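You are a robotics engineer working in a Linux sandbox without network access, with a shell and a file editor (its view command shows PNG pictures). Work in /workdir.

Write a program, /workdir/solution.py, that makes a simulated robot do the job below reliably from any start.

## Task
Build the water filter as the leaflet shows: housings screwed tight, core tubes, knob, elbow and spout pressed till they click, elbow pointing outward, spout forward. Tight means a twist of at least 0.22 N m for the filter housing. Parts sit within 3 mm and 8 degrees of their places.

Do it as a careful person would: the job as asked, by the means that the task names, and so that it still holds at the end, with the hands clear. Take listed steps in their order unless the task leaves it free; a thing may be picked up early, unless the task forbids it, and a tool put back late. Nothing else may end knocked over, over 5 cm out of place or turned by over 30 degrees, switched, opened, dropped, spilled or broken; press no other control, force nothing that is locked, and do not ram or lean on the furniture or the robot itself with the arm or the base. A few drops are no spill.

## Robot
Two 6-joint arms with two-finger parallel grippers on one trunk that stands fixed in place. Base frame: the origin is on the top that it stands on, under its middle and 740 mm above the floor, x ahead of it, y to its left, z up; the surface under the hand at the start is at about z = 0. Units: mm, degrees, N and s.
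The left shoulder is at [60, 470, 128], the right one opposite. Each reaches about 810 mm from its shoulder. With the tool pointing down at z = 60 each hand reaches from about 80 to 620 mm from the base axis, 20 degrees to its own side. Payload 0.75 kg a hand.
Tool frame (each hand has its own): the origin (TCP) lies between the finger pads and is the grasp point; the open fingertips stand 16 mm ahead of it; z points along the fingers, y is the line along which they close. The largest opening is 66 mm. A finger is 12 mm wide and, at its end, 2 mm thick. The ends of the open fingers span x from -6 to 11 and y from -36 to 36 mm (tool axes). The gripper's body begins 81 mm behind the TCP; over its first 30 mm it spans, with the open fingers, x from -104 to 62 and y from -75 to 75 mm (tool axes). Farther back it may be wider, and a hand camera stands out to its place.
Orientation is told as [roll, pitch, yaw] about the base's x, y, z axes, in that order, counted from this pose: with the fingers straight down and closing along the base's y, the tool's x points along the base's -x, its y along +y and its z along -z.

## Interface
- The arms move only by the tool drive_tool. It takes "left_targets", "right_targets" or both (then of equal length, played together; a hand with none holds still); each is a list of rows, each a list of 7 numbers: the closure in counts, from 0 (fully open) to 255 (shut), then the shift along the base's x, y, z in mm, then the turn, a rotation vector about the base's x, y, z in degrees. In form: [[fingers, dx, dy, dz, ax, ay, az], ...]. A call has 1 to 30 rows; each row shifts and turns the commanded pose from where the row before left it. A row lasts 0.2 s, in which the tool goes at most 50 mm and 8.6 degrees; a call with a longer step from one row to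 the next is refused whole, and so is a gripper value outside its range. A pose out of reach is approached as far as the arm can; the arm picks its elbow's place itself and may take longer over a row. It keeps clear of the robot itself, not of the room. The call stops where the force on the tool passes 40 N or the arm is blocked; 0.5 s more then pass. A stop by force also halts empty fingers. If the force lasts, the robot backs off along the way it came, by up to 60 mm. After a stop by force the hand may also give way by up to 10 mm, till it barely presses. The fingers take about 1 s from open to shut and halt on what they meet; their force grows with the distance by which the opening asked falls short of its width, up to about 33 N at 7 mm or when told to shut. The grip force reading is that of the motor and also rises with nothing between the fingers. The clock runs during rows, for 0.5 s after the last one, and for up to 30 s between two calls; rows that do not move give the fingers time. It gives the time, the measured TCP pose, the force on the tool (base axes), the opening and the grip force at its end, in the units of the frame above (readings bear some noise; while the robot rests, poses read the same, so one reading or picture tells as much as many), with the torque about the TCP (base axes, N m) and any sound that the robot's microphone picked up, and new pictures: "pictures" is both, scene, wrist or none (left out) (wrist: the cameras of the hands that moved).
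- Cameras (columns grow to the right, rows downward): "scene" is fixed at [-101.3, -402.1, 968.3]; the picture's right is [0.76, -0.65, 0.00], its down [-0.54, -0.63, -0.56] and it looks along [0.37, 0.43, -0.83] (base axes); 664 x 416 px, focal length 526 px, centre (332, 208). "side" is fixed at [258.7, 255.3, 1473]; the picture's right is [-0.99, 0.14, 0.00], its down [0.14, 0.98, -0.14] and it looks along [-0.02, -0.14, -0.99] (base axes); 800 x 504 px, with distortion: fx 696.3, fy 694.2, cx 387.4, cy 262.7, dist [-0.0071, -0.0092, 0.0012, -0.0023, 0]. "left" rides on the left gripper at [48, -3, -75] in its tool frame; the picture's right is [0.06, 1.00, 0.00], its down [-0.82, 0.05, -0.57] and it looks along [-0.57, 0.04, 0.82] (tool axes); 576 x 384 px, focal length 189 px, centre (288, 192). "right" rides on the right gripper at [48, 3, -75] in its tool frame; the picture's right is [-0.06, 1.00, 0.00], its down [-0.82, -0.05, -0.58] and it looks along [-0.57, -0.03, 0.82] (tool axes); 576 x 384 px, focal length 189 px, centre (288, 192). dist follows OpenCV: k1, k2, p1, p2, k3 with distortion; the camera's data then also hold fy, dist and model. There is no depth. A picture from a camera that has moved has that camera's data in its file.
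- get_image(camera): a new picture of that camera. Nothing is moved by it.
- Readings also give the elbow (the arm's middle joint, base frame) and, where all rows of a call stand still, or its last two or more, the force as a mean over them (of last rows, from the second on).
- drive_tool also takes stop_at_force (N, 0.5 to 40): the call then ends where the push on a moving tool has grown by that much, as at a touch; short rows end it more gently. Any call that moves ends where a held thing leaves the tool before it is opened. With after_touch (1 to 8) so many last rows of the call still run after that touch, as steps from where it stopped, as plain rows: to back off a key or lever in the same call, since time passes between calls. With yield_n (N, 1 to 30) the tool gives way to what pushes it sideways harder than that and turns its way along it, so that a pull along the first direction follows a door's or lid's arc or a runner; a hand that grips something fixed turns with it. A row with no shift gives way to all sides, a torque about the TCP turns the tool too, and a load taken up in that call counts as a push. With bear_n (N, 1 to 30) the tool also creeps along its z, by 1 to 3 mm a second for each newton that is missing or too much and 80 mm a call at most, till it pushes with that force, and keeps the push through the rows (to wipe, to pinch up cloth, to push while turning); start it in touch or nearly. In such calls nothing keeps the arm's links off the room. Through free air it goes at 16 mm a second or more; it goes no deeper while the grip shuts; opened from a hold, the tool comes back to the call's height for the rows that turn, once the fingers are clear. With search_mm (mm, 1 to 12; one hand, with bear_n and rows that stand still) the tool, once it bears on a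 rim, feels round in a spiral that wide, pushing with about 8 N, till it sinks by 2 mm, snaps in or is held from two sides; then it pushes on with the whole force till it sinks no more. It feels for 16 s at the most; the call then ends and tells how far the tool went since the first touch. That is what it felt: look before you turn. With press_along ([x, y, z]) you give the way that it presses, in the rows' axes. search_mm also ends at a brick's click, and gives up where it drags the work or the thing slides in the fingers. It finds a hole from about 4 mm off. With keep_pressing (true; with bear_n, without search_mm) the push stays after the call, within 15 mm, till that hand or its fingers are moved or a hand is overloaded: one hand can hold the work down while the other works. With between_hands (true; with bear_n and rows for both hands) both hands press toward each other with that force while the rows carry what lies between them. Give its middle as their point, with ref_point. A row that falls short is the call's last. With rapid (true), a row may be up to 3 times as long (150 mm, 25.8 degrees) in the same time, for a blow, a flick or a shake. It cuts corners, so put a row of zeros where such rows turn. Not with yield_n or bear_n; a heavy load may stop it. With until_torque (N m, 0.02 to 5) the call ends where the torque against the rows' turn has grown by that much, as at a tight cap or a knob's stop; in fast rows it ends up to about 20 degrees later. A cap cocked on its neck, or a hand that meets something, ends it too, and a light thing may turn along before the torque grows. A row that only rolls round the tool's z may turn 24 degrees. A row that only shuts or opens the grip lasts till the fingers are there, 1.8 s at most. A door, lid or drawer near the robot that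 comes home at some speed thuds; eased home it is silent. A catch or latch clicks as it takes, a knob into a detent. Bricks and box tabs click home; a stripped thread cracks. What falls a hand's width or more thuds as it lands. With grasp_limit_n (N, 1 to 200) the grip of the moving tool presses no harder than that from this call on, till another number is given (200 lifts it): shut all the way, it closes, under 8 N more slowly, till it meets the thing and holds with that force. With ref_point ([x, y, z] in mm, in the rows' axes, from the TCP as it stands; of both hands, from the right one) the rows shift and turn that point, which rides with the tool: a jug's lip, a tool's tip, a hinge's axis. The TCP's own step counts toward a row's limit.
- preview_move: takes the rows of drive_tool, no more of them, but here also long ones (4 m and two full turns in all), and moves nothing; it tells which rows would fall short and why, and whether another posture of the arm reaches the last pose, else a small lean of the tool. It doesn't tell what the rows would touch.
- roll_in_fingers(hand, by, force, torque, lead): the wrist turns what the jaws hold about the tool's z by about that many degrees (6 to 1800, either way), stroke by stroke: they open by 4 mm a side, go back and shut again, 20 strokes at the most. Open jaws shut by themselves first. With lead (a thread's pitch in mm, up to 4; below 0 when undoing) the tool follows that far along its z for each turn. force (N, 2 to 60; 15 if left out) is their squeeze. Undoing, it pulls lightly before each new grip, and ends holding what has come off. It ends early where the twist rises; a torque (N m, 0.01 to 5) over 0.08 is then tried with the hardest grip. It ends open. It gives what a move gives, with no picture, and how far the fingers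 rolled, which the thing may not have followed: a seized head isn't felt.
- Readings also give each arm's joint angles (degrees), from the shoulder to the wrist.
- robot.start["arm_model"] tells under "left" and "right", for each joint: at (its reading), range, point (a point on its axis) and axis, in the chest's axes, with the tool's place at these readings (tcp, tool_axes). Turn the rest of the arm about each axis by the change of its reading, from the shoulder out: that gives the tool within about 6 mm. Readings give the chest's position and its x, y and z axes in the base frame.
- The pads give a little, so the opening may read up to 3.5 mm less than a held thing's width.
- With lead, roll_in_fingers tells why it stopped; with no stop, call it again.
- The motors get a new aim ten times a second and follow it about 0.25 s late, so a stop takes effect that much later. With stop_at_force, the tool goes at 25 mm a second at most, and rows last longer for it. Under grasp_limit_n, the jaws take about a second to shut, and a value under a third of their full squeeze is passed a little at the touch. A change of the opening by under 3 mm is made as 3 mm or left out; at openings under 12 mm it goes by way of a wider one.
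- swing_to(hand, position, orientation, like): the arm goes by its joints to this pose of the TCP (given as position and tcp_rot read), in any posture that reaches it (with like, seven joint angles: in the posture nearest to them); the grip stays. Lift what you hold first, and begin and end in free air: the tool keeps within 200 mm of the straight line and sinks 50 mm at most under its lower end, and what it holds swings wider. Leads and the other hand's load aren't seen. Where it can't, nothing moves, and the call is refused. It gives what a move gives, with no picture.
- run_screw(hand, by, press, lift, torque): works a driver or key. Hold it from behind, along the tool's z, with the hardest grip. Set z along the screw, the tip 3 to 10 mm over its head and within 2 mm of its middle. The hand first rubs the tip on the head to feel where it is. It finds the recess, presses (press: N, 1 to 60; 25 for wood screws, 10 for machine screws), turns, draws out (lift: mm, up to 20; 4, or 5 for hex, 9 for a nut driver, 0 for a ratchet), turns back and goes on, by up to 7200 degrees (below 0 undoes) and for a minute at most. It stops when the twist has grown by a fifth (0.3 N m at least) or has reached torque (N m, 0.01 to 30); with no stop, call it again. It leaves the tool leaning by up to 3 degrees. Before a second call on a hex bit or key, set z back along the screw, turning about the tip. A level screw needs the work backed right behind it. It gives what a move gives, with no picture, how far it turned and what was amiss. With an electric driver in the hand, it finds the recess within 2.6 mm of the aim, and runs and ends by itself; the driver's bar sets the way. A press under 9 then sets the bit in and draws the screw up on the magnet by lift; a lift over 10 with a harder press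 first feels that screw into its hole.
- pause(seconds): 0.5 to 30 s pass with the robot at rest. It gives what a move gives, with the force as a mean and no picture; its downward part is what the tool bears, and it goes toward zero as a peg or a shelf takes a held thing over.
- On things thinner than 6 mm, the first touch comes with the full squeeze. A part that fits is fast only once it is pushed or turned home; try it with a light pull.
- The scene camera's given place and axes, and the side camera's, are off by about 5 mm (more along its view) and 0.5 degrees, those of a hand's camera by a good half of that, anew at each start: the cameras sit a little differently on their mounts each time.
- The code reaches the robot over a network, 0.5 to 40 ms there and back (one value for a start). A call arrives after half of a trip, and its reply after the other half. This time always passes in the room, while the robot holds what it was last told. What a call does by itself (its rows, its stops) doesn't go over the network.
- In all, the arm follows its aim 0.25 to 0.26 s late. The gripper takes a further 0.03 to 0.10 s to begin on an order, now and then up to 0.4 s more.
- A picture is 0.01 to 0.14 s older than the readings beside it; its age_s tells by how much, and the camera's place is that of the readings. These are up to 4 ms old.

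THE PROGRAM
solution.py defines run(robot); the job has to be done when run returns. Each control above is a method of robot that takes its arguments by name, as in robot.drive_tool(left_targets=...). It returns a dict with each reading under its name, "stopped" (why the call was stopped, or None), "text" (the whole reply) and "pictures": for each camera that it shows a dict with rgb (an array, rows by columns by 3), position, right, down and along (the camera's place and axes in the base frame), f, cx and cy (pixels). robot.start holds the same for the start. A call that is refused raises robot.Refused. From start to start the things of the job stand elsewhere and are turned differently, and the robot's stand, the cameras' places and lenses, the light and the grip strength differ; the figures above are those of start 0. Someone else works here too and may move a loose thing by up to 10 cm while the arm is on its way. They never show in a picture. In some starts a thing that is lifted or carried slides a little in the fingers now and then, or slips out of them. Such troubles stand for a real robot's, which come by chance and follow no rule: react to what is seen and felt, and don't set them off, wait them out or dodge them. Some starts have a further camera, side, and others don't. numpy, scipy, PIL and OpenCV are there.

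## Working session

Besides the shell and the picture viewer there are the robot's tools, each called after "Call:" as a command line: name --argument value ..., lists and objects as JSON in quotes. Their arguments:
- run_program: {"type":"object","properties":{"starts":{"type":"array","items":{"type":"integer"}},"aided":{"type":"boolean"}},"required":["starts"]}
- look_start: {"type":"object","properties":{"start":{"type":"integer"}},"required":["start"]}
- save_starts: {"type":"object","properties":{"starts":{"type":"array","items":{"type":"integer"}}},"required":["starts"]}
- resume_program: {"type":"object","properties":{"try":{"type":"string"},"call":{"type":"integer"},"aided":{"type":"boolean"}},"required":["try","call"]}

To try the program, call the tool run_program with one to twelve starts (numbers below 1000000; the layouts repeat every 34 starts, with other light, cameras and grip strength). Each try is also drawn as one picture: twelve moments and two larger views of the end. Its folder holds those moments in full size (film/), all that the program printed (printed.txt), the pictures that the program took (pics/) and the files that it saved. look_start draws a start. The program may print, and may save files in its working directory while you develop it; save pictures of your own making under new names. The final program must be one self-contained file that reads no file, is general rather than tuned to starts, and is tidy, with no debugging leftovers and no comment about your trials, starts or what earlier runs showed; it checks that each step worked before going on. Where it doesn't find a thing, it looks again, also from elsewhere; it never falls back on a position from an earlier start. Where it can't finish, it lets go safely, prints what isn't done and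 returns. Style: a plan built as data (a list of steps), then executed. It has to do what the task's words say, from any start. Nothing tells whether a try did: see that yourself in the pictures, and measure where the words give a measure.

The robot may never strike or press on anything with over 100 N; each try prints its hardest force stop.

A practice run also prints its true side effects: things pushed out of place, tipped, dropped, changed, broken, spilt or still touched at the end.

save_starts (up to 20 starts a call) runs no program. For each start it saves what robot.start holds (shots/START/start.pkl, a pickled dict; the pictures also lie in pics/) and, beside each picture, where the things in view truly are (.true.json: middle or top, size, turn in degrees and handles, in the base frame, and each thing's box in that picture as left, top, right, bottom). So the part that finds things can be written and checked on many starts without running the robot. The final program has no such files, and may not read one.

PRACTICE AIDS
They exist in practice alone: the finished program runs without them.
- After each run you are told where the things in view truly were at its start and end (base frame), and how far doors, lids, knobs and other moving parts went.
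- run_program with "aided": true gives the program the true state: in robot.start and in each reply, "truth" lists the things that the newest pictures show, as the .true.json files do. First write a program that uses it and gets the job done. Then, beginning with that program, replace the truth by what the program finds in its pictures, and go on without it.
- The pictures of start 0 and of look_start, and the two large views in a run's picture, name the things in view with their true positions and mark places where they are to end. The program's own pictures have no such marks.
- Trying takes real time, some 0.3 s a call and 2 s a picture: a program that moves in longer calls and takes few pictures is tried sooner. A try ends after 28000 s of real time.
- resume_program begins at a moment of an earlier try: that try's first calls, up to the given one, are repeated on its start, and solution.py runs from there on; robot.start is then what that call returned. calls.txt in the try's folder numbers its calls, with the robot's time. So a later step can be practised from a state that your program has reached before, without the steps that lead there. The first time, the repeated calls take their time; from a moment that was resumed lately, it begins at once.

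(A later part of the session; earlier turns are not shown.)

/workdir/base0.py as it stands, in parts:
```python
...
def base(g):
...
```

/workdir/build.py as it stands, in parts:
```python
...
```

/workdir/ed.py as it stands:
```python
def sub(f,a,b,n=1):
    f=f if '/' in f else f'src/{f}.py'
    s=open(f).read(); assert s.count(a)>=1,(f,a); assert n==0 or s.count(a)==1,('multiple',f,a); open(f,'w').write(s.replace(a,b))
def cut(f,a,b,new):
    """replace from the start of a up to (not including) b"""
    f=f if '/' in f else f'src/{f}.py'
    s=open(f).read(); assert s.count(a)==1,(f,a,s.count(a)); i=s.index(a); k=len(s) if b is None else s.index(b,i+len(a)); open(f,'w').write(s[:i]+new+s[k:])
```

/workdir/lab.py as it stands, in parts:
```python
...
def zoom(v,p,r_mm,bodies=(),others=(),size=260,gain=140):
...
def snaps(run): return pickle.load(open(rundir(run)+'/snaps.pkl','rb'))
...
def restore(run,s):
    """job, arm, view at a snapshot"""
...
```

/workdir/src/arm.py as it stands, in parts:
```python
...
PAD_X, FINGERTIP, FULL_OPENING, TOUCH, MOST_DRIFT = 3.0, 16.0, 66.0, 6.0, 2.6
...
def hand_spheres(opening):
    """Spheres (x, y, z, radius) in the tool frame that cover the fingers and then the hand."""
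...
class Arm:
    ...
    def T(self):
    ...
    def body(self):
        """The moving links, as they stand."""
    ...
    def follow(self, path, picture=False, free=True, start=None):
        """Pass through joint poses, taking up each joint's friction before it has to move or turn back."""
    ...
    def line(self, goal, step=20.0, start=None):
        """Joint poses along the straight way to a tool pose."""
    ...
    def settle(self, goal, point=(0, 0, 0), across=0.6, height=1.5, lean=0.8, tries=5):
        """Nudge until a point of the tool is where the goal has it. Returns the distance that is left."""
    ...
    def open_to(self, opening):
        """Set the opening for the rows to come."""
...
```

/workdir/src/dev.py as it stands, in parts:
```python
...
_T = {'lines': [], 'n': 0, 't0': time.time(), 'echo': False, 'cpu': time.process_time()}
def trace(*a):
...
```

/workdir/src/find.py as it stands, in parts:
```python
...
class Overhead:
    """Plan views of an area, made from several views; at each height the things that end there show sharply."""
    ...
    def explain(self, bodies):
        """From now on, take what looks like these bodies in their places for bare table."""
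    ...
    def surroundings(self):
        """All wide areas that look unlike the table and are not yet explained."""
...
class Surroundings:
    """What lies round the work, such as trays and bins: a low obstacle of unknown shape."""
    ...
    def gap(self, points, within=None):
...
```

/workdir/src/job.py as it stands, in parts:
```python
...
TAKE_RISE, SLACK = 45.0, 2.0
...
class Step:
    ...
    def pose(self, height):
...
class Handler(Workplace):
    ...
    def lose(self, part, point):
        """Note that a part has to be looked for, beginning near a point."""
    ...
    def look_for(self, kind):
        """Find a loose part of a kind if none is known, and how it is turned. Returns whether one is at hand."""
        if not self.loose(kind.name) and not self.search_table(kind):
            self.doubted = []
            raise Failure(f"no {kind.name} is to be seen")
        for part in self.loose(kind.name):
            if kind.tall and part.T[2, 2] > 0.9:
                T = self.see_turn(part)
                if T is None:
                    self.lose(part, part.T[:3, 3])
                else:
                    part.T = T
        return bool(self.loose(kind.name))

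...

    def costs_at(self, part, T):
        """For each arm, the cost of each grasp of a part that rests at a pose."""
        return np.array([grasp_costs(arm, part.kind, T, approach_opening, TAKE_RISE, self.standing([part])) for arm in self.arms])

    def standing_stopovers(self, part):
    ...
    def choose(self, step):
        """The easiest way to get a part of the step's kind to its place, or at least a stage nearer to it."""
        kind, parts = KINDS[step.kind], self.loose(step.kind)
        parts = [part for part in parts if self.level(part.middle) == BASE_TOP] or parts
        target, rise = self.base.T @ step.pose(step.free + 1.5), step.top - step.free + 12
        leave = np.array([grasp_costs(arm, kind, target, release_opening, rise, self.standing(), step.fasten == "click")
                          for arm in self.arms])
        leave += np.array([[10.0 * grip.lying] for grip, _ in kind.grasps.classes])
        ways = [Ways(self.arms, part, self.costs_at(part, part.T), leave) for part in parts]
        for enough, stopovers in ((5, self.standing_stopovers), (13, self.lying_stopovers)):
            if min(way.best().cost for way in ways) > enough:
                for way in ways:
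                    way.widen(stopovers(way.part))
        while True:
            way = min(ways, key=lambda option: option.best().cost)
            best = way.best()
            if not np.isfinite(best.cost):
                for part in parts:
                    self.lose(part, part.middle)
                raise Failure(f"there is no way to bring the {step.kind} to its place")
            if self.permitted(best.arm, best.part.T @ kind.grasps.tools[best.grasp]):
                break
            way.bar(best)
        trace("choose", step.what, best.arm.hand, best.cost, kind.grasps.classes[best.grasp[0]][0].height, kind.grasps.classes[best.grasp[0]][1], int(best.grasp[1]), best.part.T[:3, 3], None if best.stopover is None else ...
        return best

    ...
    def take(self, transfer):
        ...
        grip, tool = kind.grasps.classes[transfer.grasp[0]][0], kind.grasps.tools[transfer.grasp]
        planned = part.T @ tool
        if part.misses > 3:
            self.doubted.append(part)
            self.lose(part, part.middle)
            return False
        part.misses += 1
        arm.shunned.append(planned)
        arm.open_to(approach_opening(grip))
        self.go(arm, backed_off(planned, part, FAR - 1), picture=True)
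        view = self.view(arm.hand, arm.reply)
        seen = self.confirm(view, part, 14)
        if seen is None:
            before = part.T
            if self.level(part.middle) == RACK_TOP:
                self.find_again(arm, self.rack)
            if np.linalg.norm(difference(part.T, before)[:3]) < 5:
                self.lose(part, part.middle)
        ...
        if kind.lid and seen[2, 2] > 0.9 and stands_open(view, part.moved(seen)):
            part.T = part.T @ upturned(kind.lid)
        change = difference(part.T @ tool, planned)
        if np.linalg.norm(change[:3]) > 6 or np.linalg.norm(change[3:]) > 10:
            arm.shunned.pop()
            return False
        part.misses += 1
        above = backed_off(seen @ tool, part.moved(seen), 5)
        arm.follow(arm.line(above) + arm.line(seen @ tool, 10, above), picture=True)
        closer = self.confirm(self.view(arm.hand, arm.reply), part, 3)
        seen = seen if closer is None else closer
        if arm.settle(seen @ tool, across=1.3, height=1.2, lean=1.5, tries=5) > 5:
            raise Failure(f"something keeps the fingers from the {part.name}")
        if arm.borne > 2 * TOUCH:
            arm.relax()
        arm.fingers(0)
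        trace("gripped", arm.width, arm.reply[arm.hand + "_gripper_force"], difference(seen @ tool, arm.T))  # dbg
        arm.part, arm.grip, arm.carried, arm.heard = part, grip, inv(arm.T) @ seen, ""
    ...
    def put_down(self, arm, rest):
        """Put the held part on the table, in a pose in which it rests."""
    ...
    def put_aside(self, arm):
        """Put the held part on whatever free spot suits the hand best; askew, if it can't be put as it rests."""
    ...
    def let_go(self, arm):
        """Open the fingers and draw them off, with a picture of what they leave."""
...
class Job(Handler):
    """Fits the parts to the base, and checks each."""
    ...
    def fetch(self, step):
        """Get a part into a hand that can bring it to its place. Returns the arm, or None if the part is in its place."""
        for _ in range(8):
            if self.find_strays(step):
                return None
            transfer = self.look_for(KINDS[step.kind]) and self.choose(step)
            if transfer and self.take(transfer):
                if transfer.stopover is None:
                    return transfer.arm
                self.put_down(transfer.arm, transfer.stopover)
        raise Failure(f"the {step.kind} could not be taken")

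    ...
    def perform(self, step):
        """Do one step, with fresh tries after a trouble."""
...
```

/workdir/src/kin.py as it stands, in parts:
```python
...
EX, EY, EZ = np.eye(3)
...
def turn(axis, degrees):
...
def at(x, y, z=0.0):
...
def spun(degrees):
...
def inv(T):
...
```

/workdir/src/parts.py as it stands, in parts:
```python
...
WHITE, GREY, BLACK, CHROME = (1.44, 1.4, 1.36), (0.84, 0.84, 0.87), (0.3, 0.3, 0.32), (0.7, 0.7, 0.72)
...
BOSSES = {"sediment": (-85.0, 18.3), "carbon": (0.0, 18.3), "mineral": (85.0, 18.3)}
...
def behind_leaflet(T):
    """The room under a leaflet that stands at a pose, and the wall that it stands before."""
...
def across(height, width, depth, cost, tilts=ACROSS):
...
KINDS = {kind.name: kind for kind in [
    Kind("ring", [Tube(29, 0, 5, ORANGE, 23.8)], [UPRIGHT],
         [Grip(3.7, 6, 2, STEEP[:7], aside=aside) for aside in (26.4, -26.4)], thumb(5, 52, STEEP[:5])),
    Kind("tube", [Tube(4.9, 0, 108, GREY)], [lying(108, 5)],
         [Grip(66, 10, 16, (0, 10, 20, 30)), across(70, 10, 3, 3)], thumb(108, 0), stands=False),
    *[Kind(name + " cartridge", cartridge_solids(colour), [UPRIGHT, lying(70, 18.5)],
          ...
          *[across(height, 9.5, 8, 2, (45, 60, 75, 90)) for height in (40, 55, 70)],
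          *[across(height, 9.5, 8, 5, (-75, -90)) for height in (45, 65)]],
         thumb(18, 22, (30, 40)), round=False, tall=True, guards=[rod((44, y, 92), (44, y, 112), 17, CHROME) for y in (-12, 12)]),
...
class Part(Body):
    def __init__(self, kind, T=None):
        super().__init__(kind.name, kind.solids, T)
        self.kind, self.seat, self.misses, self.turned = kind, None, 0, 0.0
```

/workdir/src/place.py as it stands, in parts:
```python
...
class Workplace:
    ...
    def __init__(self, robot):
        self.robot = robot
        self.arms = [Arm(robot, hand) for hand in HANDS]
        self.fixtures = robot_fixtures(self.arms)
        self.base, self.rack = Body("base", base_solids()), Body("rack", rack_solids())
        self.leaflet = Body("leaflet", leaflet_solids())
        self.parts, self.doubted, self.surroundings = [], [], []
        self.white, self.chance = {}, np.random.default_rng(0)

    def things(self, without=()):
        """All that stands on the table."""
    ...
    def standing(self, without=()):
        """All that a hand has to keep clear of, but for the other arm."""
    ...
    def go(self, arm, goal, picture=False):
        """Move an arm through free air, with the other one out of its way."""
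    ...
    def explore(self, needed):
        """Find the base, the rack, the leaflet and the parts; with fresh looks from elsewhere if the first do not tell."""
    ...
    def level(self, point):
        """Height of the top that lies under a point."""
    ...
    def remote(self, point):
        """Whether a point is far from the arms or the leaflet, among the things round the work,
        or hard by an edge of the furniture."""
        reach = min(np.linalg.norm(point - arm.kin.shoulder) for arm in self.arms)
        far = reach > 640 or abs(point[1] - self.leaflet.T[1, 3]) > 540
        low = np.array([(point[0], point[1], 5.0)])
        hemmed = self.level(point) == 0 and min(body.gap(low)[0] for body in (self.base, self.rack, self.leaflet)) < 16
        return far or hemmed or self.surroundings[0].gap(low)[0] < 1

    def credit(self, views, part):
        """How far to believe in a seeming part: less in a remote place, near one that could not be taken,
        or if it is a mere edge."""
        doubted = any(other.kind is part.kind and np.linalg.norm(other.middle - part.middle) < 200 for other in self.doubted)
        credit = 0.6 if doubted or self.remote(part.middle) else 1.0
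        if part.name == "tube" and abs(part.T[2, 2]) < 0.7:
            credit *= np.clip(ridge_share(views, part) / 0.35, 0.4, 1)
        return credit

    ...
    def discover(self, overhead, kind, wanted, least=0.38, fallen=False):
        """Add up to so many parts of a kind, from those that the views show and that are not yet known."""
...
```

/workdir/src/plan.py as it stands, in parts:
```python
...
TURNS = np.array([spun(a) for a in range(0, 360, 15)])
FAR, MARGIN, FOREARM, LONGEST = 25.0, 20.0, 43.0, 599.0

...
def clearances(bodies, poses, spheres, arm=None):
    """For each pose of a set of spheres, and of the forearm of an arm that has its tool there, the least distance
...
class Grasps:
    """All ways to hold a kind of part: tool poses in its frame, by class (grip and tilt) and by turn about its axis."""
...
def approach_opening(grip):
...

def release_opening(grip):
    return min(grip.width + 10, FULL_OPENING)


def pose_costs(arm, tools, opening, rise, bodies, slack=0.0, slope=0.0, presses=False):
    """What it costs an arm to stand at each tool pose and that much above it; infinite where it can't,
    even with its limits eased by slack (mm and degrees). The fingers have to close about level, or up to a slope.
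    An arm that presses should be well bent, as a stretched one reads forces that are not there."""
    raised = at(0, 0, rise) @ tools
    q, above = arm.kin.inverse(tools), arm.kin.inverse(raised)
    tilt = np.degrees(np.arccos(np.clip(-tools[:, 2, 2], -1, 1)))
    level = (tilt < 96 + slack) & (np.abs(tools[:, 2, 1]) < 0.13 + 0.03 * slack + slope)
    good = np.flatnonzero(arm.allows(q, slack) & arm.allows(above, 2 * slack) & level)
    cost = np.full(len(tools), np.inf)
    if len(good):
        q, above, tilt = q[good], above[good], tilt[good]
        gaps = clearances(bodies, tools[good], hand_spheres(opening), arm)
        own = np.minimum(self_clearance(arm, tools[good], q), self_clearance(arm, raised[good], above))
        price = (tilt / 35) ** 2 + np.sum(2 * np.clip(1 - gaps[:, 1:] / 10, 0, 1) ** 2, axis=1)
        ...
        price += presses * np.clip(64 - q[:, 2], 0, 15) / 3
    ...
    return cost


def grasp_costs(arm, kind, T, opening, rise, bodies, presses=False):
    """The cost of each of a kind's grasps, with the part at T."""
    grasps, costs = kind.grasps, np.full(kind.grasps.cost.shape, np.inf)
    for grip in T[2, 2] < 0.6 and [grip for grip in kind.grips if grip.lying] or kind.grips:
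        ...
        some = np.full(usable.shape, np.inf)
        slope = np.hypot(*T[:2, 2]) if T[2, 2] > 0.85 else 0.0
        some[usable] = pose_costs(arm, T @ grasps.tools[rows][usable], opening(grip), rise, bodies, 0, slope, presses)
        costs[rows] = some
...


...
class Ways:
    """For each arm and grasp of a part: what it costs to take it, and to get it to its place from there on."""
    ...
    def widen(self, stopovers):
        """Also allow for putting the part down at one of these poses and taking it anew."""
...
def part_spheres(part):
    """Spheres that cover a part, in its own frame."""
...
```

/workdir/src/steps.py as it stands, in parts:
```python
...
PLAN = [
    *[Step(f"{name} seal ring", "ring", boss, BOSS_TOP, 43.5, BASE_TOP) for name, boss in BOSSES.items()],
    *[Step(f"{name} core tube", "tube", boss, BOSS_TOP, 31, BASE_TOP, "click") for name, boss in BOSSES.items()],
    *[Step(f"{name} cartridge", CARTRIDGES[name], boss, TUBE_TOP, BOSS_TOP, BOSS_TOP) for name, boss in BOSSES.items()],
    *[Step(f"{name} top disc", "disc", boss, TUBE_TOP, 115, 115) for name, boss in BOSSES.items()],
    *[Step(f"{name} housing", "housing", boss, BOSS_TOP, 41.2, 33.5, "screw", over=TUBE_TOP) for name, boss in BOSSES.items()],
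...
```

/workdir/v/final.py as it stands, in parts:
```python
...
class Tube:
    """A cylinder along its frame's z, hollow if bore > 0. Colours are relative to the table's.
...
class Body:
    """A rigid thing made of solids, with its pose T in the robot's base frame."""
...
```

```bash
cd /workdir && cat > e1.py <<'E'
from ed import *
sub('place','''        self.white, self.chance = {}, np.random.default_rng(0)
''','''        self.white, self.chance, self.missed = {}, np.random.default_rng(0), set()
''')
sub('place','''        """Whether a point is far from the arms or the leaflet, among the things round the work,
        or hard by an edge of the furniture."""
        reach = min(np.linalg.norm(point - arm.kin.shoulder) for arm in self.arms)
        far = reach > 640 or abs(point[1] - self.leaflet.T[1, 3]) > 540
        low = np.array([(point[0], point[1], 5.0)])
        hemmed = self.level(point) == 0 and min(body.gap(low)[0] for body in (self.base, self.rack, self.leaflet)) < 16
        return far or hemmed or self.surroundings[0].gap(low)[0] < 1
''','''        """Whether a point is far from the arms or the leaflet, or among the things round the work."""
        reach = min(np.linalg.norm(point - arm.kin.shoulder) for arm in self.arms)
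        far = reach > 640 or abs(point[1] - self.leaflet.T[1, 3]) > 540
        return far or self.surroundings[0].gap(np.array([(point[0], point[1], 5.0)]))[0] < 1

    def hemmed(self, point):
        """Whether a point is on the table, hard by an edge of the furniture."""
        low = np.array([(point[0], point[1], 5.0)])
        return self.level(point) == 0 and min(body.gap(low)[0] for body in (self.base, self.rack, self.leaflet)) < 16
''')
sub('place','''        or if it is a mere edge."""
''','''        if it is a mere edge, or by the furniture as long as no search for its kind has failed."""
''')
sub('place','''        if part.name == "tube" and abs(part.T[2, 2]) < 0.7:
''','''        if self.hemmed(part.middle):
            credit = min(credit, 0.9 if part.name in self.missed else 0.6)
        if part.name == "tube" and abs(part.T[2, 2]) < 0.7:
''')
sub('job','''            self.doubted = []
''','''            self.doubted = []
            self.missed.add(kind.name)
''')
sub('plan','''def release_opening(grip):''','''def cramped_opening(grip):
    return min(grip.width + 7, FULL_OPENING)


def release_opening(grip):''')
sub('plan','''def grasp_costs(arm, kind, T, opening, rise, bodies, presses=False):
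    """The cost of each of a kind's grasps, with the part at T."""
''','''def grasp_costs(arm, kind, T, opening, rise, bodies, presses=False):
    """The cost of each of a kind's grasps, with the part at T. Where it is cramped, the fingers may close aslant."""
''')
sub('plan','''        slope = np.hypot(*T[:2, 2]) if T[2, 2] > 0.85 else 0.0
''','''        slope = np.hypot(*T[:2, 2]) if T[2, 2] > 0.85 else 0.5 * (opening is cramped_opening)
''')
sub('job','''    def costs_at(self, part, T):
        """For each arm, the cost of each grasp of a part that rests at a pose."""
        return np.array([grasp_costs(arm, part.kind, T, approach_opening, TAKE_RISE, self.standing([part])) for arm in self.arms])
''','''    def costs_at(self, part, T, opening=approach_opening):
        """For each arm, the cost of each grasp of a part that rests at a pose."""
        return np.array([grasp_costs(arm, part.kind, T, opening, TAKE_RISE, self.standing([part])) for arm in self.arms])

    def take_costs(self, part):
        """The same where the part is; with the fingers barely open, if there is no room for more."""
        costs = self.costs_at(part, part.T)
        part.cramped = np.isinf(costs).all()
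        return self.costs_at(part, part.T, cramped_opening) + 10 if part.cramped else costs
''')
sub('job','''Ways(self.arms, part, self.costs_at(part, part.T), leave)''','''Ways(self.arms, part, self.take_costs(part), leave)''')
sub('job','''        arm.open_to(approach_opening(grip))
''','''        arm.open_to(cramped_opening(grip) if part.cramped else approach_opening(grip))
''')
sub('job','''        arm.follow(arm.line(above) + arm.line(seen @ tool, 10, above), picture=True)
''','''        if part.cramped:
            arm.settle(above, across=1.0, tries=4)
        arm.follow(arm.line(above) + arm.line(seen @ tool, 10, above), picture=True)
''')
sub('parts','''self.kind, self.seat, self.misses, self.turned = kind, None, 0, 0.0''','''self.kind, self.seat, self.misses, self.turned, self.cramped = kind, None, 0, 0.0, False''')
E
python e1.py; sed -n 36,270p src/arm.py
```

```text
    def __init__(self, robot, hand):
        self.robot, self.hand, self.reply = robot, hand, robot.start
        self.kin = Kinematics(robot.start, hand)
        self.side = np.sign(self.kin.shoulder[1])
        self.offset, self.learnt = np.zeros(6), {1: np.zeros(6), -1: np.zeros(6)}
        self.aim = reading(robot.start, hand)
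        self.mount = inv(self.aim) @ camera_pose(robot.start["pictures"][hand])
        self.closure, self.heard, self.shunned = 0.0, "", []
        self.part, self.grip, self.pinch, self.carried, self.sureness = None, None, None, None, 0.0

    @property
    def q(self):
        return self.kin.inverse(reading(self.reply, self.hand)) + self.offset

    @property
    def T(self):
        return self.kin.forward(self.q)

    @property
    def width(self):
        return self.reply[self.hand + "_width"]

    @property
    def borne(self):
        """The upward force on the tool."""
        return self.reply[self.hand + "_contact_force"][2]

    def within(self, q, slack=0.0):
        """The nearest joint pose that is inside the ranges."""
        return np.clip(q, LOWEST + self.offset - slack, HIGHEST + self.offset + slack)

    def allows(self, q, slack=0.0):
        return np.all(q == self.within(q, slack), axis=-1)

    def body(self):
        """The moving links, as they stand."""
        q = self.q
        T, points, _ = self.kin.chain(q)
        knee = self.kin.shoulder + turn(EZ, q[0]) @ turn(EY, q[1]) @ EZ * 300
        solids = [rod(points[0], knee, 25, BLACK), rod(knee, points[2], 42, BLACK), rod(points[2], points[3], 34, BLACK),
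                  Tube(44, -235, -111, BLACK, 0, T), Box((-30, -80, -111), (64, 80, -50), BLACK, T),
                  Box((-125, -28, -150), (-30, 28, -88), BLACK, T), Box((-14, -50, -50), (18, 50, 18), BLACK, T)]
        return Body(self.hand + " arm", solids, np.eye(4))

    def lag(self, q, way):
        """How far each joint's command has to lead to move it that way (+1 or -1), or to hold it (0)."""
        lever = self.kin.upper * np.sin(np.radians(q[1] + self.kin.crank)) + self.kin.fore * np.sin(np.radians(q[1] + q[2]))
        up = np.array([0.11, 0.6 - 0.0018 * lever, 0.1, 0.21, 0.17, 0.18]) + self.learnt[1]
        down = np.array([-0.11, -0.45 - 0.0041 * lever, -0.75, -0.21, -0.3, -0.18]) + self.learnt[-1]
        return (up + down) / 2 + way * (up - down) / 2

    def lead(self):
        """How far each joint's command is ahead of the joint."""
        return self.kin.inverse(self.aim) + self.offset - self.q

    def learn(self, way, before):
        """Correct the friction bands from where a free move came to rest."""
        q, lag = self.q, self.lead()
        moved = way * (q - before) > 0.15
        beyond = np.maximum(lag - self.lag(q, 1), 0) + np.minimum(lag - self.lag(q, -1), 0)
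        error = np.clip(np.where(moved, lag - self.lag(q, way), beyond), -1.5, 1.5)
        gain = np.where(np.abs(error) > 0.4, 0.7, 0.35)
        for edge in (1, -1):
            share = np.where(np.where(moved, way, np.sign(beyond)) == edge, 1.0, 0.4)
            self.learnt[edge] = np.clip(self.learnt[edge] + error * gain * share, -1.2, 1.2)

    def note(self, reply):
        self.reply = reply
        self.heard += "".join(line for line in reply["text"].split("\n") if line.startswith("heard"))
        told = [l for l in reply["text"].split("\n") if not l.startswith(("left", "right", "chest", "t:", "stops so", "picture"))]  # dbg
        if told: trace("TOLD", *told)  # dbg
        if "commanded pose is now the measured one" in reply["text"]:
            self.aim = reading(reply, self.hand)
        return reply

    def drive(self, rows, **options):
        reply = self.robot.drive_tool(**{self.hand + "_targets": rows}, **options)
        for row in rows:
            self.aim = nudged(self.aim, np.array(row[1:]))
        return self.note(reply)

    def play(self, commands, picture=False, still=0):
        """Send joint commands as rows, and then some rows that stand still."""
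        rows, aim = [], self.aim
        for q in commands:
            T = self.kin.forward(self.within(q, 4) - self.offset)
            step, aim = difference(T, aim), T
            count = int(max(np.linalg.norm(step[:3]) / 48, np.linalg.norm(step[3:]) / 8.4)) + 1
            rows += [[self.closure, *(step / count).tolist()]] * count
        rows += [[self.closure] + [0.0] * 6] * still
        for first in range(0, len(rows), 30):
            some = rows[first:first + 30]
            shown = "wrist" if picture and first + 30 >= len(rows) else "none"
            reply = self.drive(some, pictures=shown)
            if reply["stopped"]:
                raise Interrupted(reply["stopped"])
            if "out of reach" in reply["text"]:
                self.aim = self.kin.forward(self.q - self.offset + self.lag(self.q, 0))
                raise Interrupted("a pose was out of reach")

    def reaches(self, path):
        """Whether the robot would let the arm pass through some joint poses."""
        poses = [self.aim] + [self.kin.forward(q - self.offset) for q in path[::-len(path) // 30][::-1]]
        rows = [[self.closure, *difference(B, A).tolist()] for A, B in zip(poses, poses[1:])]
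        return "fall short" not in self.robot.preview_move(**{self.hand + "_targets": rows})["text"]

    def swing(self, T):
        """Go by the joints to a pose as it is read."""
        angles = Rotation.from_matrix(T[:3, :3] @ TOOL_DOWN).as_euler("xyz", degrees=True)
        reply = self.robot.swing_to(hand=self.hand, position=T[:3, 3].tolist(), orientation=angles.tolist(),
                                    like=self.reply[self.hand + "_joint angles"])
        self.aim = T
        self.note(reply)

    def resync(self):
        """Command the present aim outright, since rows only add to it and their sum drifts."""
        before = self.T  # dbg
        with suppress(self.robot.Refused):
            self.swing(self.aim)
        trace("resync", self.hand, difference(self.T, before)[:3], self.learnt[1], self.learnt[-1])  # dbg

    def follow(self, path, picture=False, free=True, start=None):
        """Pass through joint poses, taking up each joint's friction before it has to move or turn back."""
        commands, way = [], np.zeros(6)
        last = turned_at = self.q if start is None else start
        for index, q in enumerate(path):
            change = q - last
            ahead = path[min(index + 2, len(path) - 1)] - last
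            new = np.where(np.abs(change) > 0.08, np.sign(change), np.where(np.abs(ahead) > 0.12, np.sign(ahead), way))
            if index == 0 or new[1] != way[1]:
                commands.append(last + self.lag(last, new))
            turned_at = np.where(new != way, last, turned_at)
            commands.append(q + self.lag(q, new))
            last, way = q, new
        self.play(commands, picture, still=int(picture))
        if free and np.abs(self.lead() - self.lag(self.q, way)).max() > MOST_DRIFT:
            trace("DRIFT", self.lead() - self.lag(self.q, way))  # dbg
            self.resync()
            self.play([], picture, still=1)
        elif free:
            self.learn(way, turned_at)

    def line(self, goal, step=20.0, start=None):
        """Joint poses along the straight way to a tool pose."""
        T = self.T if start is None else start
        change = difference(goal, T)
        count = int(max(np.linalg.norm(change[:3]) / step, np.linalg.norm(change[3:]) / 7)) + 1
        return [self.kin.inverse(nudged(T, change * k / count)) for k in range(1, count + 1)]

    def nudge(self, goal, point, tolerance, free=True):
        """One small step toward a tool pose, with the joints that bring a point of the tool there most surely."""
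        q, T = self.q, self.T
        J = np.radians(self.kin.jacobian(q))
        J = np.vstack([J[:3] + np.cross(J[3:].T, T[:3, :3] @ point).T, np.degrees(J[3:])]) / tolerance[:, None]
        wanted, options = difference(goal, T, point) / tolerance, []
        for chosen in itertools.product((0, 1), repeat=6):
            A = J * chosen
            change = np.linalg.solve(A.T @ A + 0.05 * np.eye(6), A.T @ wanted)
            cost = np.sum((A @ change - wanted) ** 2) + 0.6 * np.sum((A * JITTER) ** 2) + 1e3 * (not any(chosen))
            options.append((cost, change))
        change = min(options, key=lambda option: option[0])[1]
        way = np.sign(change) * (np.abs(change) > 1e-6)
        self.play([q + self.lag(q, way), q + change + self.lag(q, way)])
        if free:
            self.learn(way, q)

    def settle(self, goal, point=(0, 0, 0), across=0.6, height=1.5, lean=0.8, tries=5):
        """Nudge until a point of the tool is where the goal has it. Returns the distance that is left."""
        tolerance = np.array([across, across, height, lean, lean, 2 * lean])
        for attempt in itertools.count():
            error = difference(goal, self.T, point)
            trace("settle", attempt, error)  # dbg
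            scaled, distance = error / tolerance / (1 + 0.15 * attempt), np.linalg.norm(error[:3])
            if attempt >= tries + 2 * (distance > 4) or max(np.hypot(*scaled[:2]), np.abs(scaled[2:]).max()) < 1:
                return distance
            self.nudge(goal, point, tolerance)

    def sink(self, goal, point):
        """Go down toward a tool pose in small steps, each from where the last one ended, so that no force builds up.
        Returns how far above the goal a point of the tool has come to rest."""
        above, stalls, lead = difference(self.T, goal, point)[2], 0, 0.0
        while above > 0.8 and stalls < (2 if self.borne > TOUCH else 5):
            self.nudge(at(0, 0, max(above - 3, -0.3) - lead) @ goal, point, np.array([0.6, 0.6, 0.8, 0.8, 0.8, 1.6]), free=False)
            before, above = above, difference(self.T, goal, point)[2]
            stalls = stalls + 1 if before - above < 0.6 else 0
            lead = lead + 1.5 if stalls else max(lead - (before - above), 0)
            trace("sink", difference(self.T, goal, point), self.reply[self.hand + "_contact_force"])  # dbg
        return above

    def push(self, goal, force, point=(0, 0, 0), rows=4):
        """Lean toward a tool pose and beyond it, so that a point of the tool would press there with a force (N, base axes)."""
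        start, q = self.q, self.kin.inverse(goal)
        torque = self.kin.jacobian(q).T @ np.r_[force, np.cross(goal[:3, :3] @ point, force)] / 1000
        change = q + np.degrees(torque / STIFFNESS) - start
        lead = self.lag(q, np.clip(change / 0.3, -1, 1))
        now = self.lead() - lead
        done = np.clip(now @ change / max(change @ change, 1e-6), 0, 1)
        self.play([start + lead + change * share for share in np.linspace(done, 1, rows + 1)], still=1)

    def relax(self):
        """Let the arm rest where it is, pressing on nothing."""
        with suppress(Interrupted):
            self.play([self.q + self.lag(self.q, 0)])

    def open_to(self, opening):
        """Set the opening for the rows to come."""
        self.closure = float(np.clip(255 * (1 - opening / FULL_OPENING), 0, 255))

    def fingers(self, opening):
        self.open_to(opening)
        self.play([], still=2)

    def rub(self, point, reach):
        """Zigzag a point of the tool over a patch with the waist and the wrist, while it goes on pressing."""
        q, middle = self.q, self.kin.inverse(self.aim) + self.offset
        J = np.radians(self.kin.jacobian(q))
        levers = np.linalg.norm((J[:3] + np.cross(J[3:].T, self.T[:3, :3] @ point).T)[:2], axis=0)
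        middle[0] = q[0] + self.lag(q, 0)[0]
        commands = np.tile(middle, (int(11 * reach) + 2, 1))
        commands[:-2, 0] += np.linspace(-1, 1, len(commands) - 2) * (reach / levers[0] + 0.15)
        zigzag = np.resize([1, 1, 0, -1, -1, 0], len(commands) - 2)
        commands[:-2, 4] += zigzag * (reach / max(levers[4], 2) + 0.24 + 0.08 * levers[4])
        self.play(commands)

    def roll(self, degrees, pace, **options):
        """Turn the tool about its own z by so many degrees a row. Returns whether it was stopped, other than by a torque."""
        count = int(np.ceil(abs(degrees) / pace))
        row = [self.closure, 0.0, 0.0, 0.0, *(self.aim[:3, 2] * degrees / count).tolist()]
        stopped = self.drive([row] * count, **options)["stopped"]
        return bool(stopped) and "torque" not in stopped

    def twist(self):
        """The torque with which the tool turns something about its z."""
        return -float(np.dot(self.reply[self.hand + "_wrist_torque"], self.T[:3, 2]))
```

```bash
cd /workdir && cat > t101.py <<'E'
exec(open('lab.py').read())
run=sys.argv[1];lo,hi=int(sys.argv[2]),int(sys.argv[3])
S=[x for x in snaps(run) if x['tag']=='near' and lo<=x['n']<=hi]
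views=[];_T['echo']=True
for s in S:
    j,arm,view=restore(run,s);views.append(view);j.missed={'spout'}
    if len(views)<2: continue
    o=Overhead(views,(s['point'][:2]-200,s['point'][:2]+200));o.explain(j.things()+j.fixtures)
    j.surroundings=[Surroundings(o),*behind_leaflet(j.leaflet.T)];j.surroundings[0].distance[:]=500
    P=j.discover(o,KINDS['spout'],1,0.55 if len(views)<4 else .42,fallen=True)
    if P: break
p=P[0];print(p.T)
t=time.time();b=j.choose(PLAN[-1]);print(time.time()-t,p.cramped,(p.T@p.kind.grasps.tools[b.grasp])[:3])
tool=p.T@p.kind.grasps.tools[b.grasp];g=p.kind.grasps.classes[b.grasp[0]][0]
print(clearances(j.standing([p]),tool[None],hand_spheres(cramped_opening(g) if p.cramped else approach_opening(g)),b.arm))
cv2.imwrite(f'v/a{run[-3:]}.png',np.hstack([zoom(v,p.middle,130,[p],j.things([p]),size=380) for v in views[:4]]))
E
python t101.py 038_start190 737 743 2>&1 | cut -c1-200 & python t101.py 038_start170 700 706 2>&1 | cut -c1-200 > v/o170.txt; wait; cat v/o170.txt
```

```text
[0] leaning 0.78 [  0.18   0.98  -0.11 233.13 102.31  16.54]
[0] discover spout [(0.62, 249, 157, 13)] [0.62 0.33 0.26 0.16 0.12 0.11 0.1  0.09]
[[  0.98  -0.06   0.18 233.13]
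 [ -0.18  -0.1    0.98 102.31]
 [ -0.04  -0.99  -0.11  19.31]
 [  0.     0.     0.     1.  ]]
Traceback (most recent call last):
  File "/workdir/t101.py", line 13, in <module>
    t=time.time();b=j.choose(PLAN[-1]);print(time.time()-t,p.cramped,(p.T@p.kind.grasps.tools[b.grasp])[:3])
                    ~~~~~~~~^^^^^^^^^^
  File "built", line 1992, in choose
    raise Failure(f"there is no way to bring the {step.kind} to its place")
Failure: there is no way to bring the spout to its place
[0] leaning 0.74 [  0.76   0.65  -0.03 380.67 220.04  19.44]
[0] discover spout [(0.58, 420, 261, 17)] [0.58 0.48 0.33 0.2  0.13 0.08 0.07 0.06]
[[ -0.64  -0.1    0.76 380.67]
 [  0.75   0.15   0.65 220.04]
 [ -0.18   0.98  -0.03  19.44]
 [  0.     0.     0.     1.  ]]
[0] choose spout left 11.55 40 45 19 [380.67 220.04  19.44] [  0.   0.   1. 165. 120.   0.]
1.3583803176879883 False [[ -0.49  -0.64  -0.59 417.31]
 [ -0.49   0.76  -0.42 250.82]
 [  0.72   0.08  -0.69  21.73]]
[[ 1.59  8.54 25.   25.   25.   25.  ]]
```

```bash
cd /workdir && cat > t102.py <<'E'
exec(open('lab.py').read())
run='038_start190'
s=[x for x in snaps(run) if x['tag']=='near' and x['n']==743][0]
j,arm,view=restore(run,s);j.surroundings=[]
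T=np.array([[0.98,-0.06,0.18,233.13],[-0.18,-0.1,0.98,102.31],[-0.04,-0.99,-0.11,19.31],[0,0,0,1]]);u,_,vt=np.linalg.svd(T[:3,:3]);T[:3,:3]=u@vt
p=Part(KINDS['spout'],T);j.parts.append(p)
print(inv(j.base.T)@p.T)
B=j.standing([p]);a=j.arms[0]
itself=Body('x',p.solids,p.T)
for h,w,d in [(9,35,6),(9,35,10),(28,9.5,8),(28,9.5,4),(34,9.5,4),(40,9.5,4),(40,9.5,8),(55,9.5,4)]:
  for tilt in (30,45,60,75,90,-75,-90,-60):
    G=Grasps(p.kind,[across(h,w,d,0,(tilt,))])
    for k in range(24):
        t=p.T@G.tools[0,k]
        if abs(t[2,1])>.8 or t[2,2]>-.3 or not np.isfinite(G.cost[0,k]): continue
        g=clearances(B,t[None],hand_spheres(w+7),a)[0]
        if g.min()>-1.5: print(h,d,tilt,k,'slope %.2f'%t[2,1],g.round(1),pose_costs(a,t[None],w+7,TAKE_RISE,B,0,.8))
E
python t102.py
```

```text
[[  0.2    0.1   -0.98 -84.28]
 [  0.98  -0.06   0.19 -83.61]
 [ -0.04  -0.99  -0.11  19.31]
 [  0.     0.     0.     1.  ]]
28 8 75 3 slope -0.67 [ 2.8  3.3 14.6 19.1 25. ] [5.37]
28 8 75 4 slope -0.46 [ 3.7  2.1 25.  25.  12.2 25. ] [inf]
28 8 -75 15 slope 0.67 [ 2.6  3.  19.6 21.3 25. ] [5.45]
28 8 -75 16 slope 0.46 [ 3.5  2.4 25.  25.  14.5 25. ] [5.06]
28 8 -60 15 slope 0.67 [ 2.5  3.2  1.6 16.  25. ] [inf]
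28 8 -60 16 slope 0.46 [ 3.3 -0.1  8.3 25.   7.7 25. ] [inf]
28 4 60 4 slope -0.46 [ 6.6  1.1 -0.8 25.   8.1 25. ] [inf]
28 4 75 3 slope -0.67 [ 5.5  5.6 17.3 21.2 25. ] [4.81]
28 4 75 4 slope -0.46 [ 7.   3.6 25.  25.  13.2 25. ] [inf]
28 4 75 5 slope -0.22 [ 9.   0.8 25.  25.  25.  25.   6.3 25. ] [3.46]
28 4 90 3 slope -0.67 [ 6.1  6.  25.  25.  25. ] [3.26]
28 4 90 4 slope -0.46 [ 7.7  5.1 25.  25.  19.5 25. ] [inf]
28 4 90 5 slope -0.22 [ 9.8  1.7 25.  25.  15.8 25.  23.4 12.2 25. ] [2.07]
28 4 -75 15 slope 0.67 [ 5.3  5.3 20.3 23.3 25. ] [4.85]
28 4 -75 16 slope 0.46 [ 6.7  3.9 25.  25.  15.5 25. ] [4.5]
28 4 -75 17 slope 0.22 [ 8.7  1.  25.  25.  23.9 25.   8.7 25. ] [2.78]
28 4 -60 15 slope 0.67 [ 4.9  5.   4.2 17.3 25. ] [inf]
28 4 -60 16 slope 0.46 [ 6.2  2.5  9.2 25.  10.2 25. ] [inf]
34 4 60 4 slope -0.46 [ 5.9 -0.1  1.7 25.   7.  25. ] [inf]
34 4 75 3 slope -0.67 [ 4.9  4.4 17.8 19.  25. ] [5.1]
34 4 75 4 slope -0.46 [ 6.3  2.5 25.  25.  10.9 25. ] [inf]
34 4 75 5 slope -0.22 [ 8.3 -0.3 25.  25.  25.  25.   3.3 25.  25. ] [inf]
34 4 90 3 slope -0.67 [ 5.4  4.8 25.  22.6 25. ] [3.5]
34 4 90 4 slope -0.46 [ 7.   3.9 25.  25.  16.4 25. ] [inf]
34 4 90 5 slope -0.22 [ 9.1  0.5 25.  25.  17.5 25.  24.8  8.1 25. ] [inf]
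34 4 -75 15 slope 0.67 [ 4.7  4.2 17.7 20.2 25. ] [5.17]
34 4 -75 16 slope 0.46 [ 6.1  2.7 25.  25.  12.6 25. ] [4.99]
34 4 -75 17 slope 0.22 [ 8.1 -0.1 25.  25.  25.  25.   5.1 25. ] [inf]
34 4 -90 15 slope 0.67 [ 5.3  4.7 25.  23.1 25. ] [3.16]
34 4 -90 16 slope 0.46 [ 6.9  3.9 25.  25.  18.3 25. ] [1.76]
34 4 -90 17 slope 0.22 [ 9.   0.7 25.  25.  15.8 25.  23.4 10.6 25. ] [inf]
34 4 -60 15 slope 0.67 [ 4.2  3.9  0.3 15.9 25. ] [inf]
34 4 -60 16 slope 0.46 [ 5.5  1.3  5.8 25.   8.3 25. ] [inf]
40 4 60 4 slope -0.46 [ 5.3 -1.2  4.8 25.   7.2 25. ] [inf]
40 4 75 3 slope -0.67 [ 4.2  3.3 15.5 16.8 25. ] [5.46]
40 4 75 4 slope -0.46 [ 5.7  1.3 25.  25.   9.9 25. ] [inf]
40 4 75 5 slope -0.22 [ 7.7 -1.5 25.  25.  25.  25.   1.8 25.  25. ] [inf]
40 4 90 3 slope -0.67 [ 4.8  3.7 25.  19.2 25. ] [3.79]
40 4 90 4 slope -0.46 [ 6.4  2.7 25.  25.  14.1 25. ] [inf]
40 4 90 5 slope -0.22 [ 8.4 -0.6 25.  25.  19.7 25.   5.  25. ] [inf]
40 4 -75 15 slope 0.67 [ 4.   3.  15.6 17.5 25. ] [5.54]
40 4 -75 16 slope 0.46 [ 5.4  1.6 25.  25.  10.9 25. ] [5.54]
40 4 -75 17 slope 0.22 [ 7.4 -1.3 25.  25.  25.  25.   2.6 25. ] [inf]
40 4 -90 15 slope 0.67 [ 4.7  3.5 25.  19.6 25. ] [3.46]
40 4 -90 16 slope 0.46 [ 6.3  2.8 25.  25.  15.4 25. ] [2.07]
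40 4 -90 17 slope 0.22 [ 8.4 -0.5 25.  25.  17.5 25.  24.8  6.8 25. ] [inf]
40 4 -60 16 slope 0.46 [ 4.8  0.1  3.3 25.   7.8 25. ] [inf]
40 8 75 3 slope -0.67 [ 1.5  1.  12.3 14.7 25. ] [inf]
40 8 75 4 slope -0.46 [ 2.4 -0.2 25.  25.   8.2 25. ] [inf]
40 8 90 3 slope -0.67 [ 1.8  1.1 25.  17.2 25. ] [4.6]
40 8 90 4 slope -0.46 [ 2.8  1.  25.  25.  11.7 25. ] [inf]
40 8 90 5 slope -0.22 [ 4.6 -1.4 25.  25.  19.5 25.   3.9 25. ] [inf]
40 8 -75 15 slope 0.67 [ 1.3  0.7 14.5 15.8 25. ] [inf]
40 8 -75 16 slope 0.46 [ 2.1  0.1 25.  25.   9.3 25. ] [inf]
40 8 -90 15 slope 0.67 [ 1.8  0.9 25.  17.6 25. ] [4.3]
40 8 -90 16 slope 0.46 [ 2.8  1.  25.  25.  13.1 25. ] [2.65]
40 8 -90 17 slope 0.22 [ 4.5 -1.2 25.  25.  17.5 25.  23.1  5.8 25. ] [inf]
55 4 75 3 slope -0.67 [ 2.6  0.4 11.3 13.3 25. ] [inf]
55 4 90 3 slope -0.67 [ 3.1  0.8 24.  14.5 25. ] [inf]
55 4 90 4 slope -0.46 [ 4.7 -0.2 25.  25.  10.9 25. ] [inf]
55 4 -75 15 slope 0.67 [ 2.4  0.1 12.7 13.4 25. ] [inf]
55 4 -75 16 slope 0.46 [ 3.8 -1.3 23.  25.  10.2 25. ] [inf]
55 4 -90 15 slope 0.67 [ 3.   0.6 25.  14.5 25. ] [inf]
55 4 -90 16 slope 0.46 [ 4.6 -0.1 25.  25.  11.  25. ] [inf]
```

View /workdir/v/a170.png

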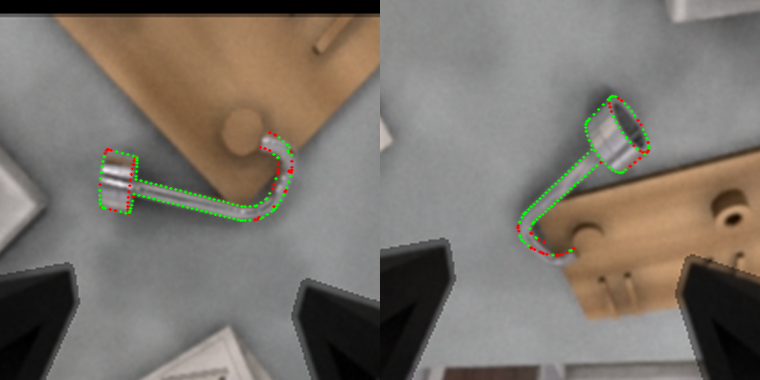

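```bash
cd /workdir && cat > e2.py <<'E'
from ed import *
sub('job','''    def take_costs(self, part):
        """The same where the part is; with the fingers barely open, if there is no room for more."""
        costs = self.costs_at(part, part.T)
        part.cramped = np.isinf(costs).all()
        return self.costs_at(part, part.T, cramped_opening) + 10 if part.cramped else costs
''','''    def ways(self, part, leave):
        """The ways to take a part, given the costs of leaving it. One that is cramped is just got out into the open."""
        take = self.costs_at(part, part.T)
        part.cramped = np.isinf(take).all()
        if part.cramped:
            take, leave = self.costs_at(part, part.T, cramped_opening), np.full(leave.shape, 20.0)
        return Ways(self.arms, part, take, leave)
''')
sub('job','''Ways(self.arms, part, self.take_costs(part), leave)''','''self.ways(part, leave)''')
sub('job','''                for way in ways:
                    way.widen(stopovers(way.part))
''','''                for way in ways:
                    way.widen(() if way.part.cramped else stopovers(way.part))
''')
sub('job','''                if transfer.stopover is None:
                    return transfer.arm
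                self.put_down(transfer.arm, transfer.stopover)
''','''                if transfer.part.cramped:
                    self.put_aside(transfer.arm)
                elif transfer.stopover is None:
                    return transfer.arm
                else:
                    self.put_down(transfer.arm, transfer.stopover)
''')
sub('plan','''else 0.5 * (opening is cramped_opening)''','''else ASLANT * (opening is cramped_opening)''')
sub('plan','''FAR, MARGIN, FOREARM, LONGEST = 25.0, 20.0, 43.0, 599.0''','''FAR, MARGIN, FOREARM, LONGEST, ASLANT = 25.0, 20.0, 43.0, 599.0, 0.58''')
sub('plan','''    level = (tilt < 96 + slack)''','''    slope += ASLANT * bool(arm.part and arm.part.cramped)
    level = (tilt < 96 + slack)''')
sub('parts','''          *[across(height, 9.5, 8, 5, (-75, -90)) for height in (45, 65)]],''','''          *[across(height, 9.5, 8, 5, (-75, -90)) for height in (45, 65)], across(32, 9.5, 5.5, 8, (75, 90, -75, -90))],''')
E
python e2.py; python t101.py 038_start190 737 743 2>&1 | cut -c1-200; cat build.py; ls *.py | tr '\n' ' '; grep -l "drop" v/*.py *.py 2>/dev/null
```

```text
[0] leaning 0.78 [  0.18   0.98  -0.11 233.13 102.31  16.54]
[0] discover spout [(0.62, 249, 157, 13)] [0.62 0.33 0.26 0.16 0.12 0.11 0.1  0.09]
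[[  0.98  -0.06   0.18 233.13]
 [ -0.18  -0.1    0.98 102.31]
 [ -0.04  -0.99  -0.11  19.31]
 [  0.     0.     0.     1.  ]]
[0] choose spout left 26.62 40 90 3 [233.13 102.31  19.31] None
0.14622211456298828 True [[ -0.18  -0.74   0.65 235.63]
 [ -0.98   0.06  -0.2  145.96]
 [  0.11  -0.67  -0.73  20.37]]
[[ 1.76  1.01 25.   17.07 25.   25.   25.  ]]
"""python build.py [extra modules] : dev build;  python build.py final : tidy build"""
import sys,os,re
CORE=[m for m in 'head kin shapes parts view arm plan sight find place job steps'.split() if os.path.exists(f'src/{m}.py')]
def source(extra=(),final=False):
    mods=CORE+([] if final else ['dev'])+list(extra)
    txt=''.join(open(m if m.endswith('.py') else f'src/{m}.py').read() for m in mods)
    if final: txt=''.join(l for l in txt.splitlines(True) if not l.rstrip().endswith('# dbg'))
    return txt
if __name__=='__main__':
    final=sys.argv[1:]==['final']
    txt=source([] if final else sys.argv[1:],final); compile(txt,'solution.py','exec')
    open('solution.py','w').write(txt); print(len(txt.splitlines()),'lines')
audit.py base0.py base1.py build.py cal0.py cal1.py e1.py e2.py e3.py e4.py e5.py ed.py fing2.py lab.py lint.py meas1.py meas2.py mont.py only.py only2.py only3.py only4.py r1.py res.py rp.py sh.py snap.py solution.py spset.py t1.py t10.py t100.py t101.py t102.py t11.py t12.py t13.py t14.py t15.py t16.py t17.py t18.py t19.py t2.py t20.py t21.py t22.py t23.py t24.py t25.py t26.py t27.py t28.py t29.py t3.py t30.py t31.py t32.py t33.py t34.py t35.py t36.py t37.py t38.py t39.py t4.py t40.py t41.py t42.py t43.py t44.py t45.py t46.py t47.py t48.py t49.py t5.py t50.py t51.py t52.py t53.py t54.py t55.py t56.py t6.py t60.py t61.py t62.py t63.py t64.py t65.py t66.py t67.py t68.py t7.py t70.py t71.py t72.py t73.py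 t74.py t75.py t76.py t77.py t78.py t79.py t8.py t80.py t81.py t82.py t83.py t84.py t85.py t86.py t87.py t88.py t89.py t9.py t90.py t91.py t92.py t93.py t94.py t95.py t96.py t97.py t98.py t99.py truth.py x1.py x2.py x3.py x4.py 
```

```bash
cd /workdir && python - <<'E'
from ed import *
sub('parts','across(32, 9.5, 5.5, 8, (75, 90, -75, -90))','across(32, 9.5, 5.5, 2.3, (75, 90, -75, -90))')
E
python t101.py 038_start190 737 743 2>&1 | cut -c1-200 | tail -6
cat > v/drop.py <<'E'


def main(robot):
    job = Job(robot); step = PLAN[-1]; _T['job'] = job
    job.explore(['spout'] + [s.kind for s in PLAN[:-1]])
    rng = np.random.default_rng(int(abs(job.base.T[0, 3]) * 100))
    arm = job.fetch(step); part = arm.part
    options = []
    for _ in range(400):
        x, side, way = rng.uniform(-120, 120), rng.choice([-1, 1]), rng.choice([0, 180])
        T = job.base.T @ at(x, side * (61.4 + rng.uniform(19, 22)), 50) @ spun(way + rng.uniform(-5, 5)) @ pose(turn(EY, rng.uniform(85, 100)))
        tools = T @ TURNS @ inv(arm.carried)
        c = pose_costs(arm, tools, release_opening(arm.grip), 30, job.standing())
        for k in np.flatnonzero(np.isfinite(c)):
            held = part_spheres(part)
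            if clearances(job.standing(), (T @ TURNS[k])[None], held).min() > 1 and abs((T @ TURNS[k])[2, 0]) < .6:
                options.append((c[k] + rng.uniform(0, 6), tools[k]))
    if not options: print('no drop'); return
    job.go(arm, min(options, key=lambda o: o[0])[1])
    job.let_go(arm); job.lose(part, part.middle)
    job.surroundings += [Body('h', [Tube(28.5, 30, 148, WHITE)], job.base.T @ at(*b)) for b in BOSSES.values()]
    trace('DROPPED'); n = _T['n']
    try: job.perform(step); print('DONE', _T['n'] - n)
    except Failure as e: print('FAILED', e)
    job.leave()
E
python build.py v/drop.py
```

```text
 [  0.     0.     0.     1.  ]]
[0] choose spout left 24.13 32 -90 16 [233.13 102.31  19.31] None
0.14080166816711426 True [[  0.18   0.88   0.44 233.74]
 [  0.98  -0.11  -0.18 132.55]
 [ -0.11   0.46  -0.88  25.33]]
[[ 5.78  3.62 25.   25.   18.35 25.   25.   25.  ]]
2703 lines
```

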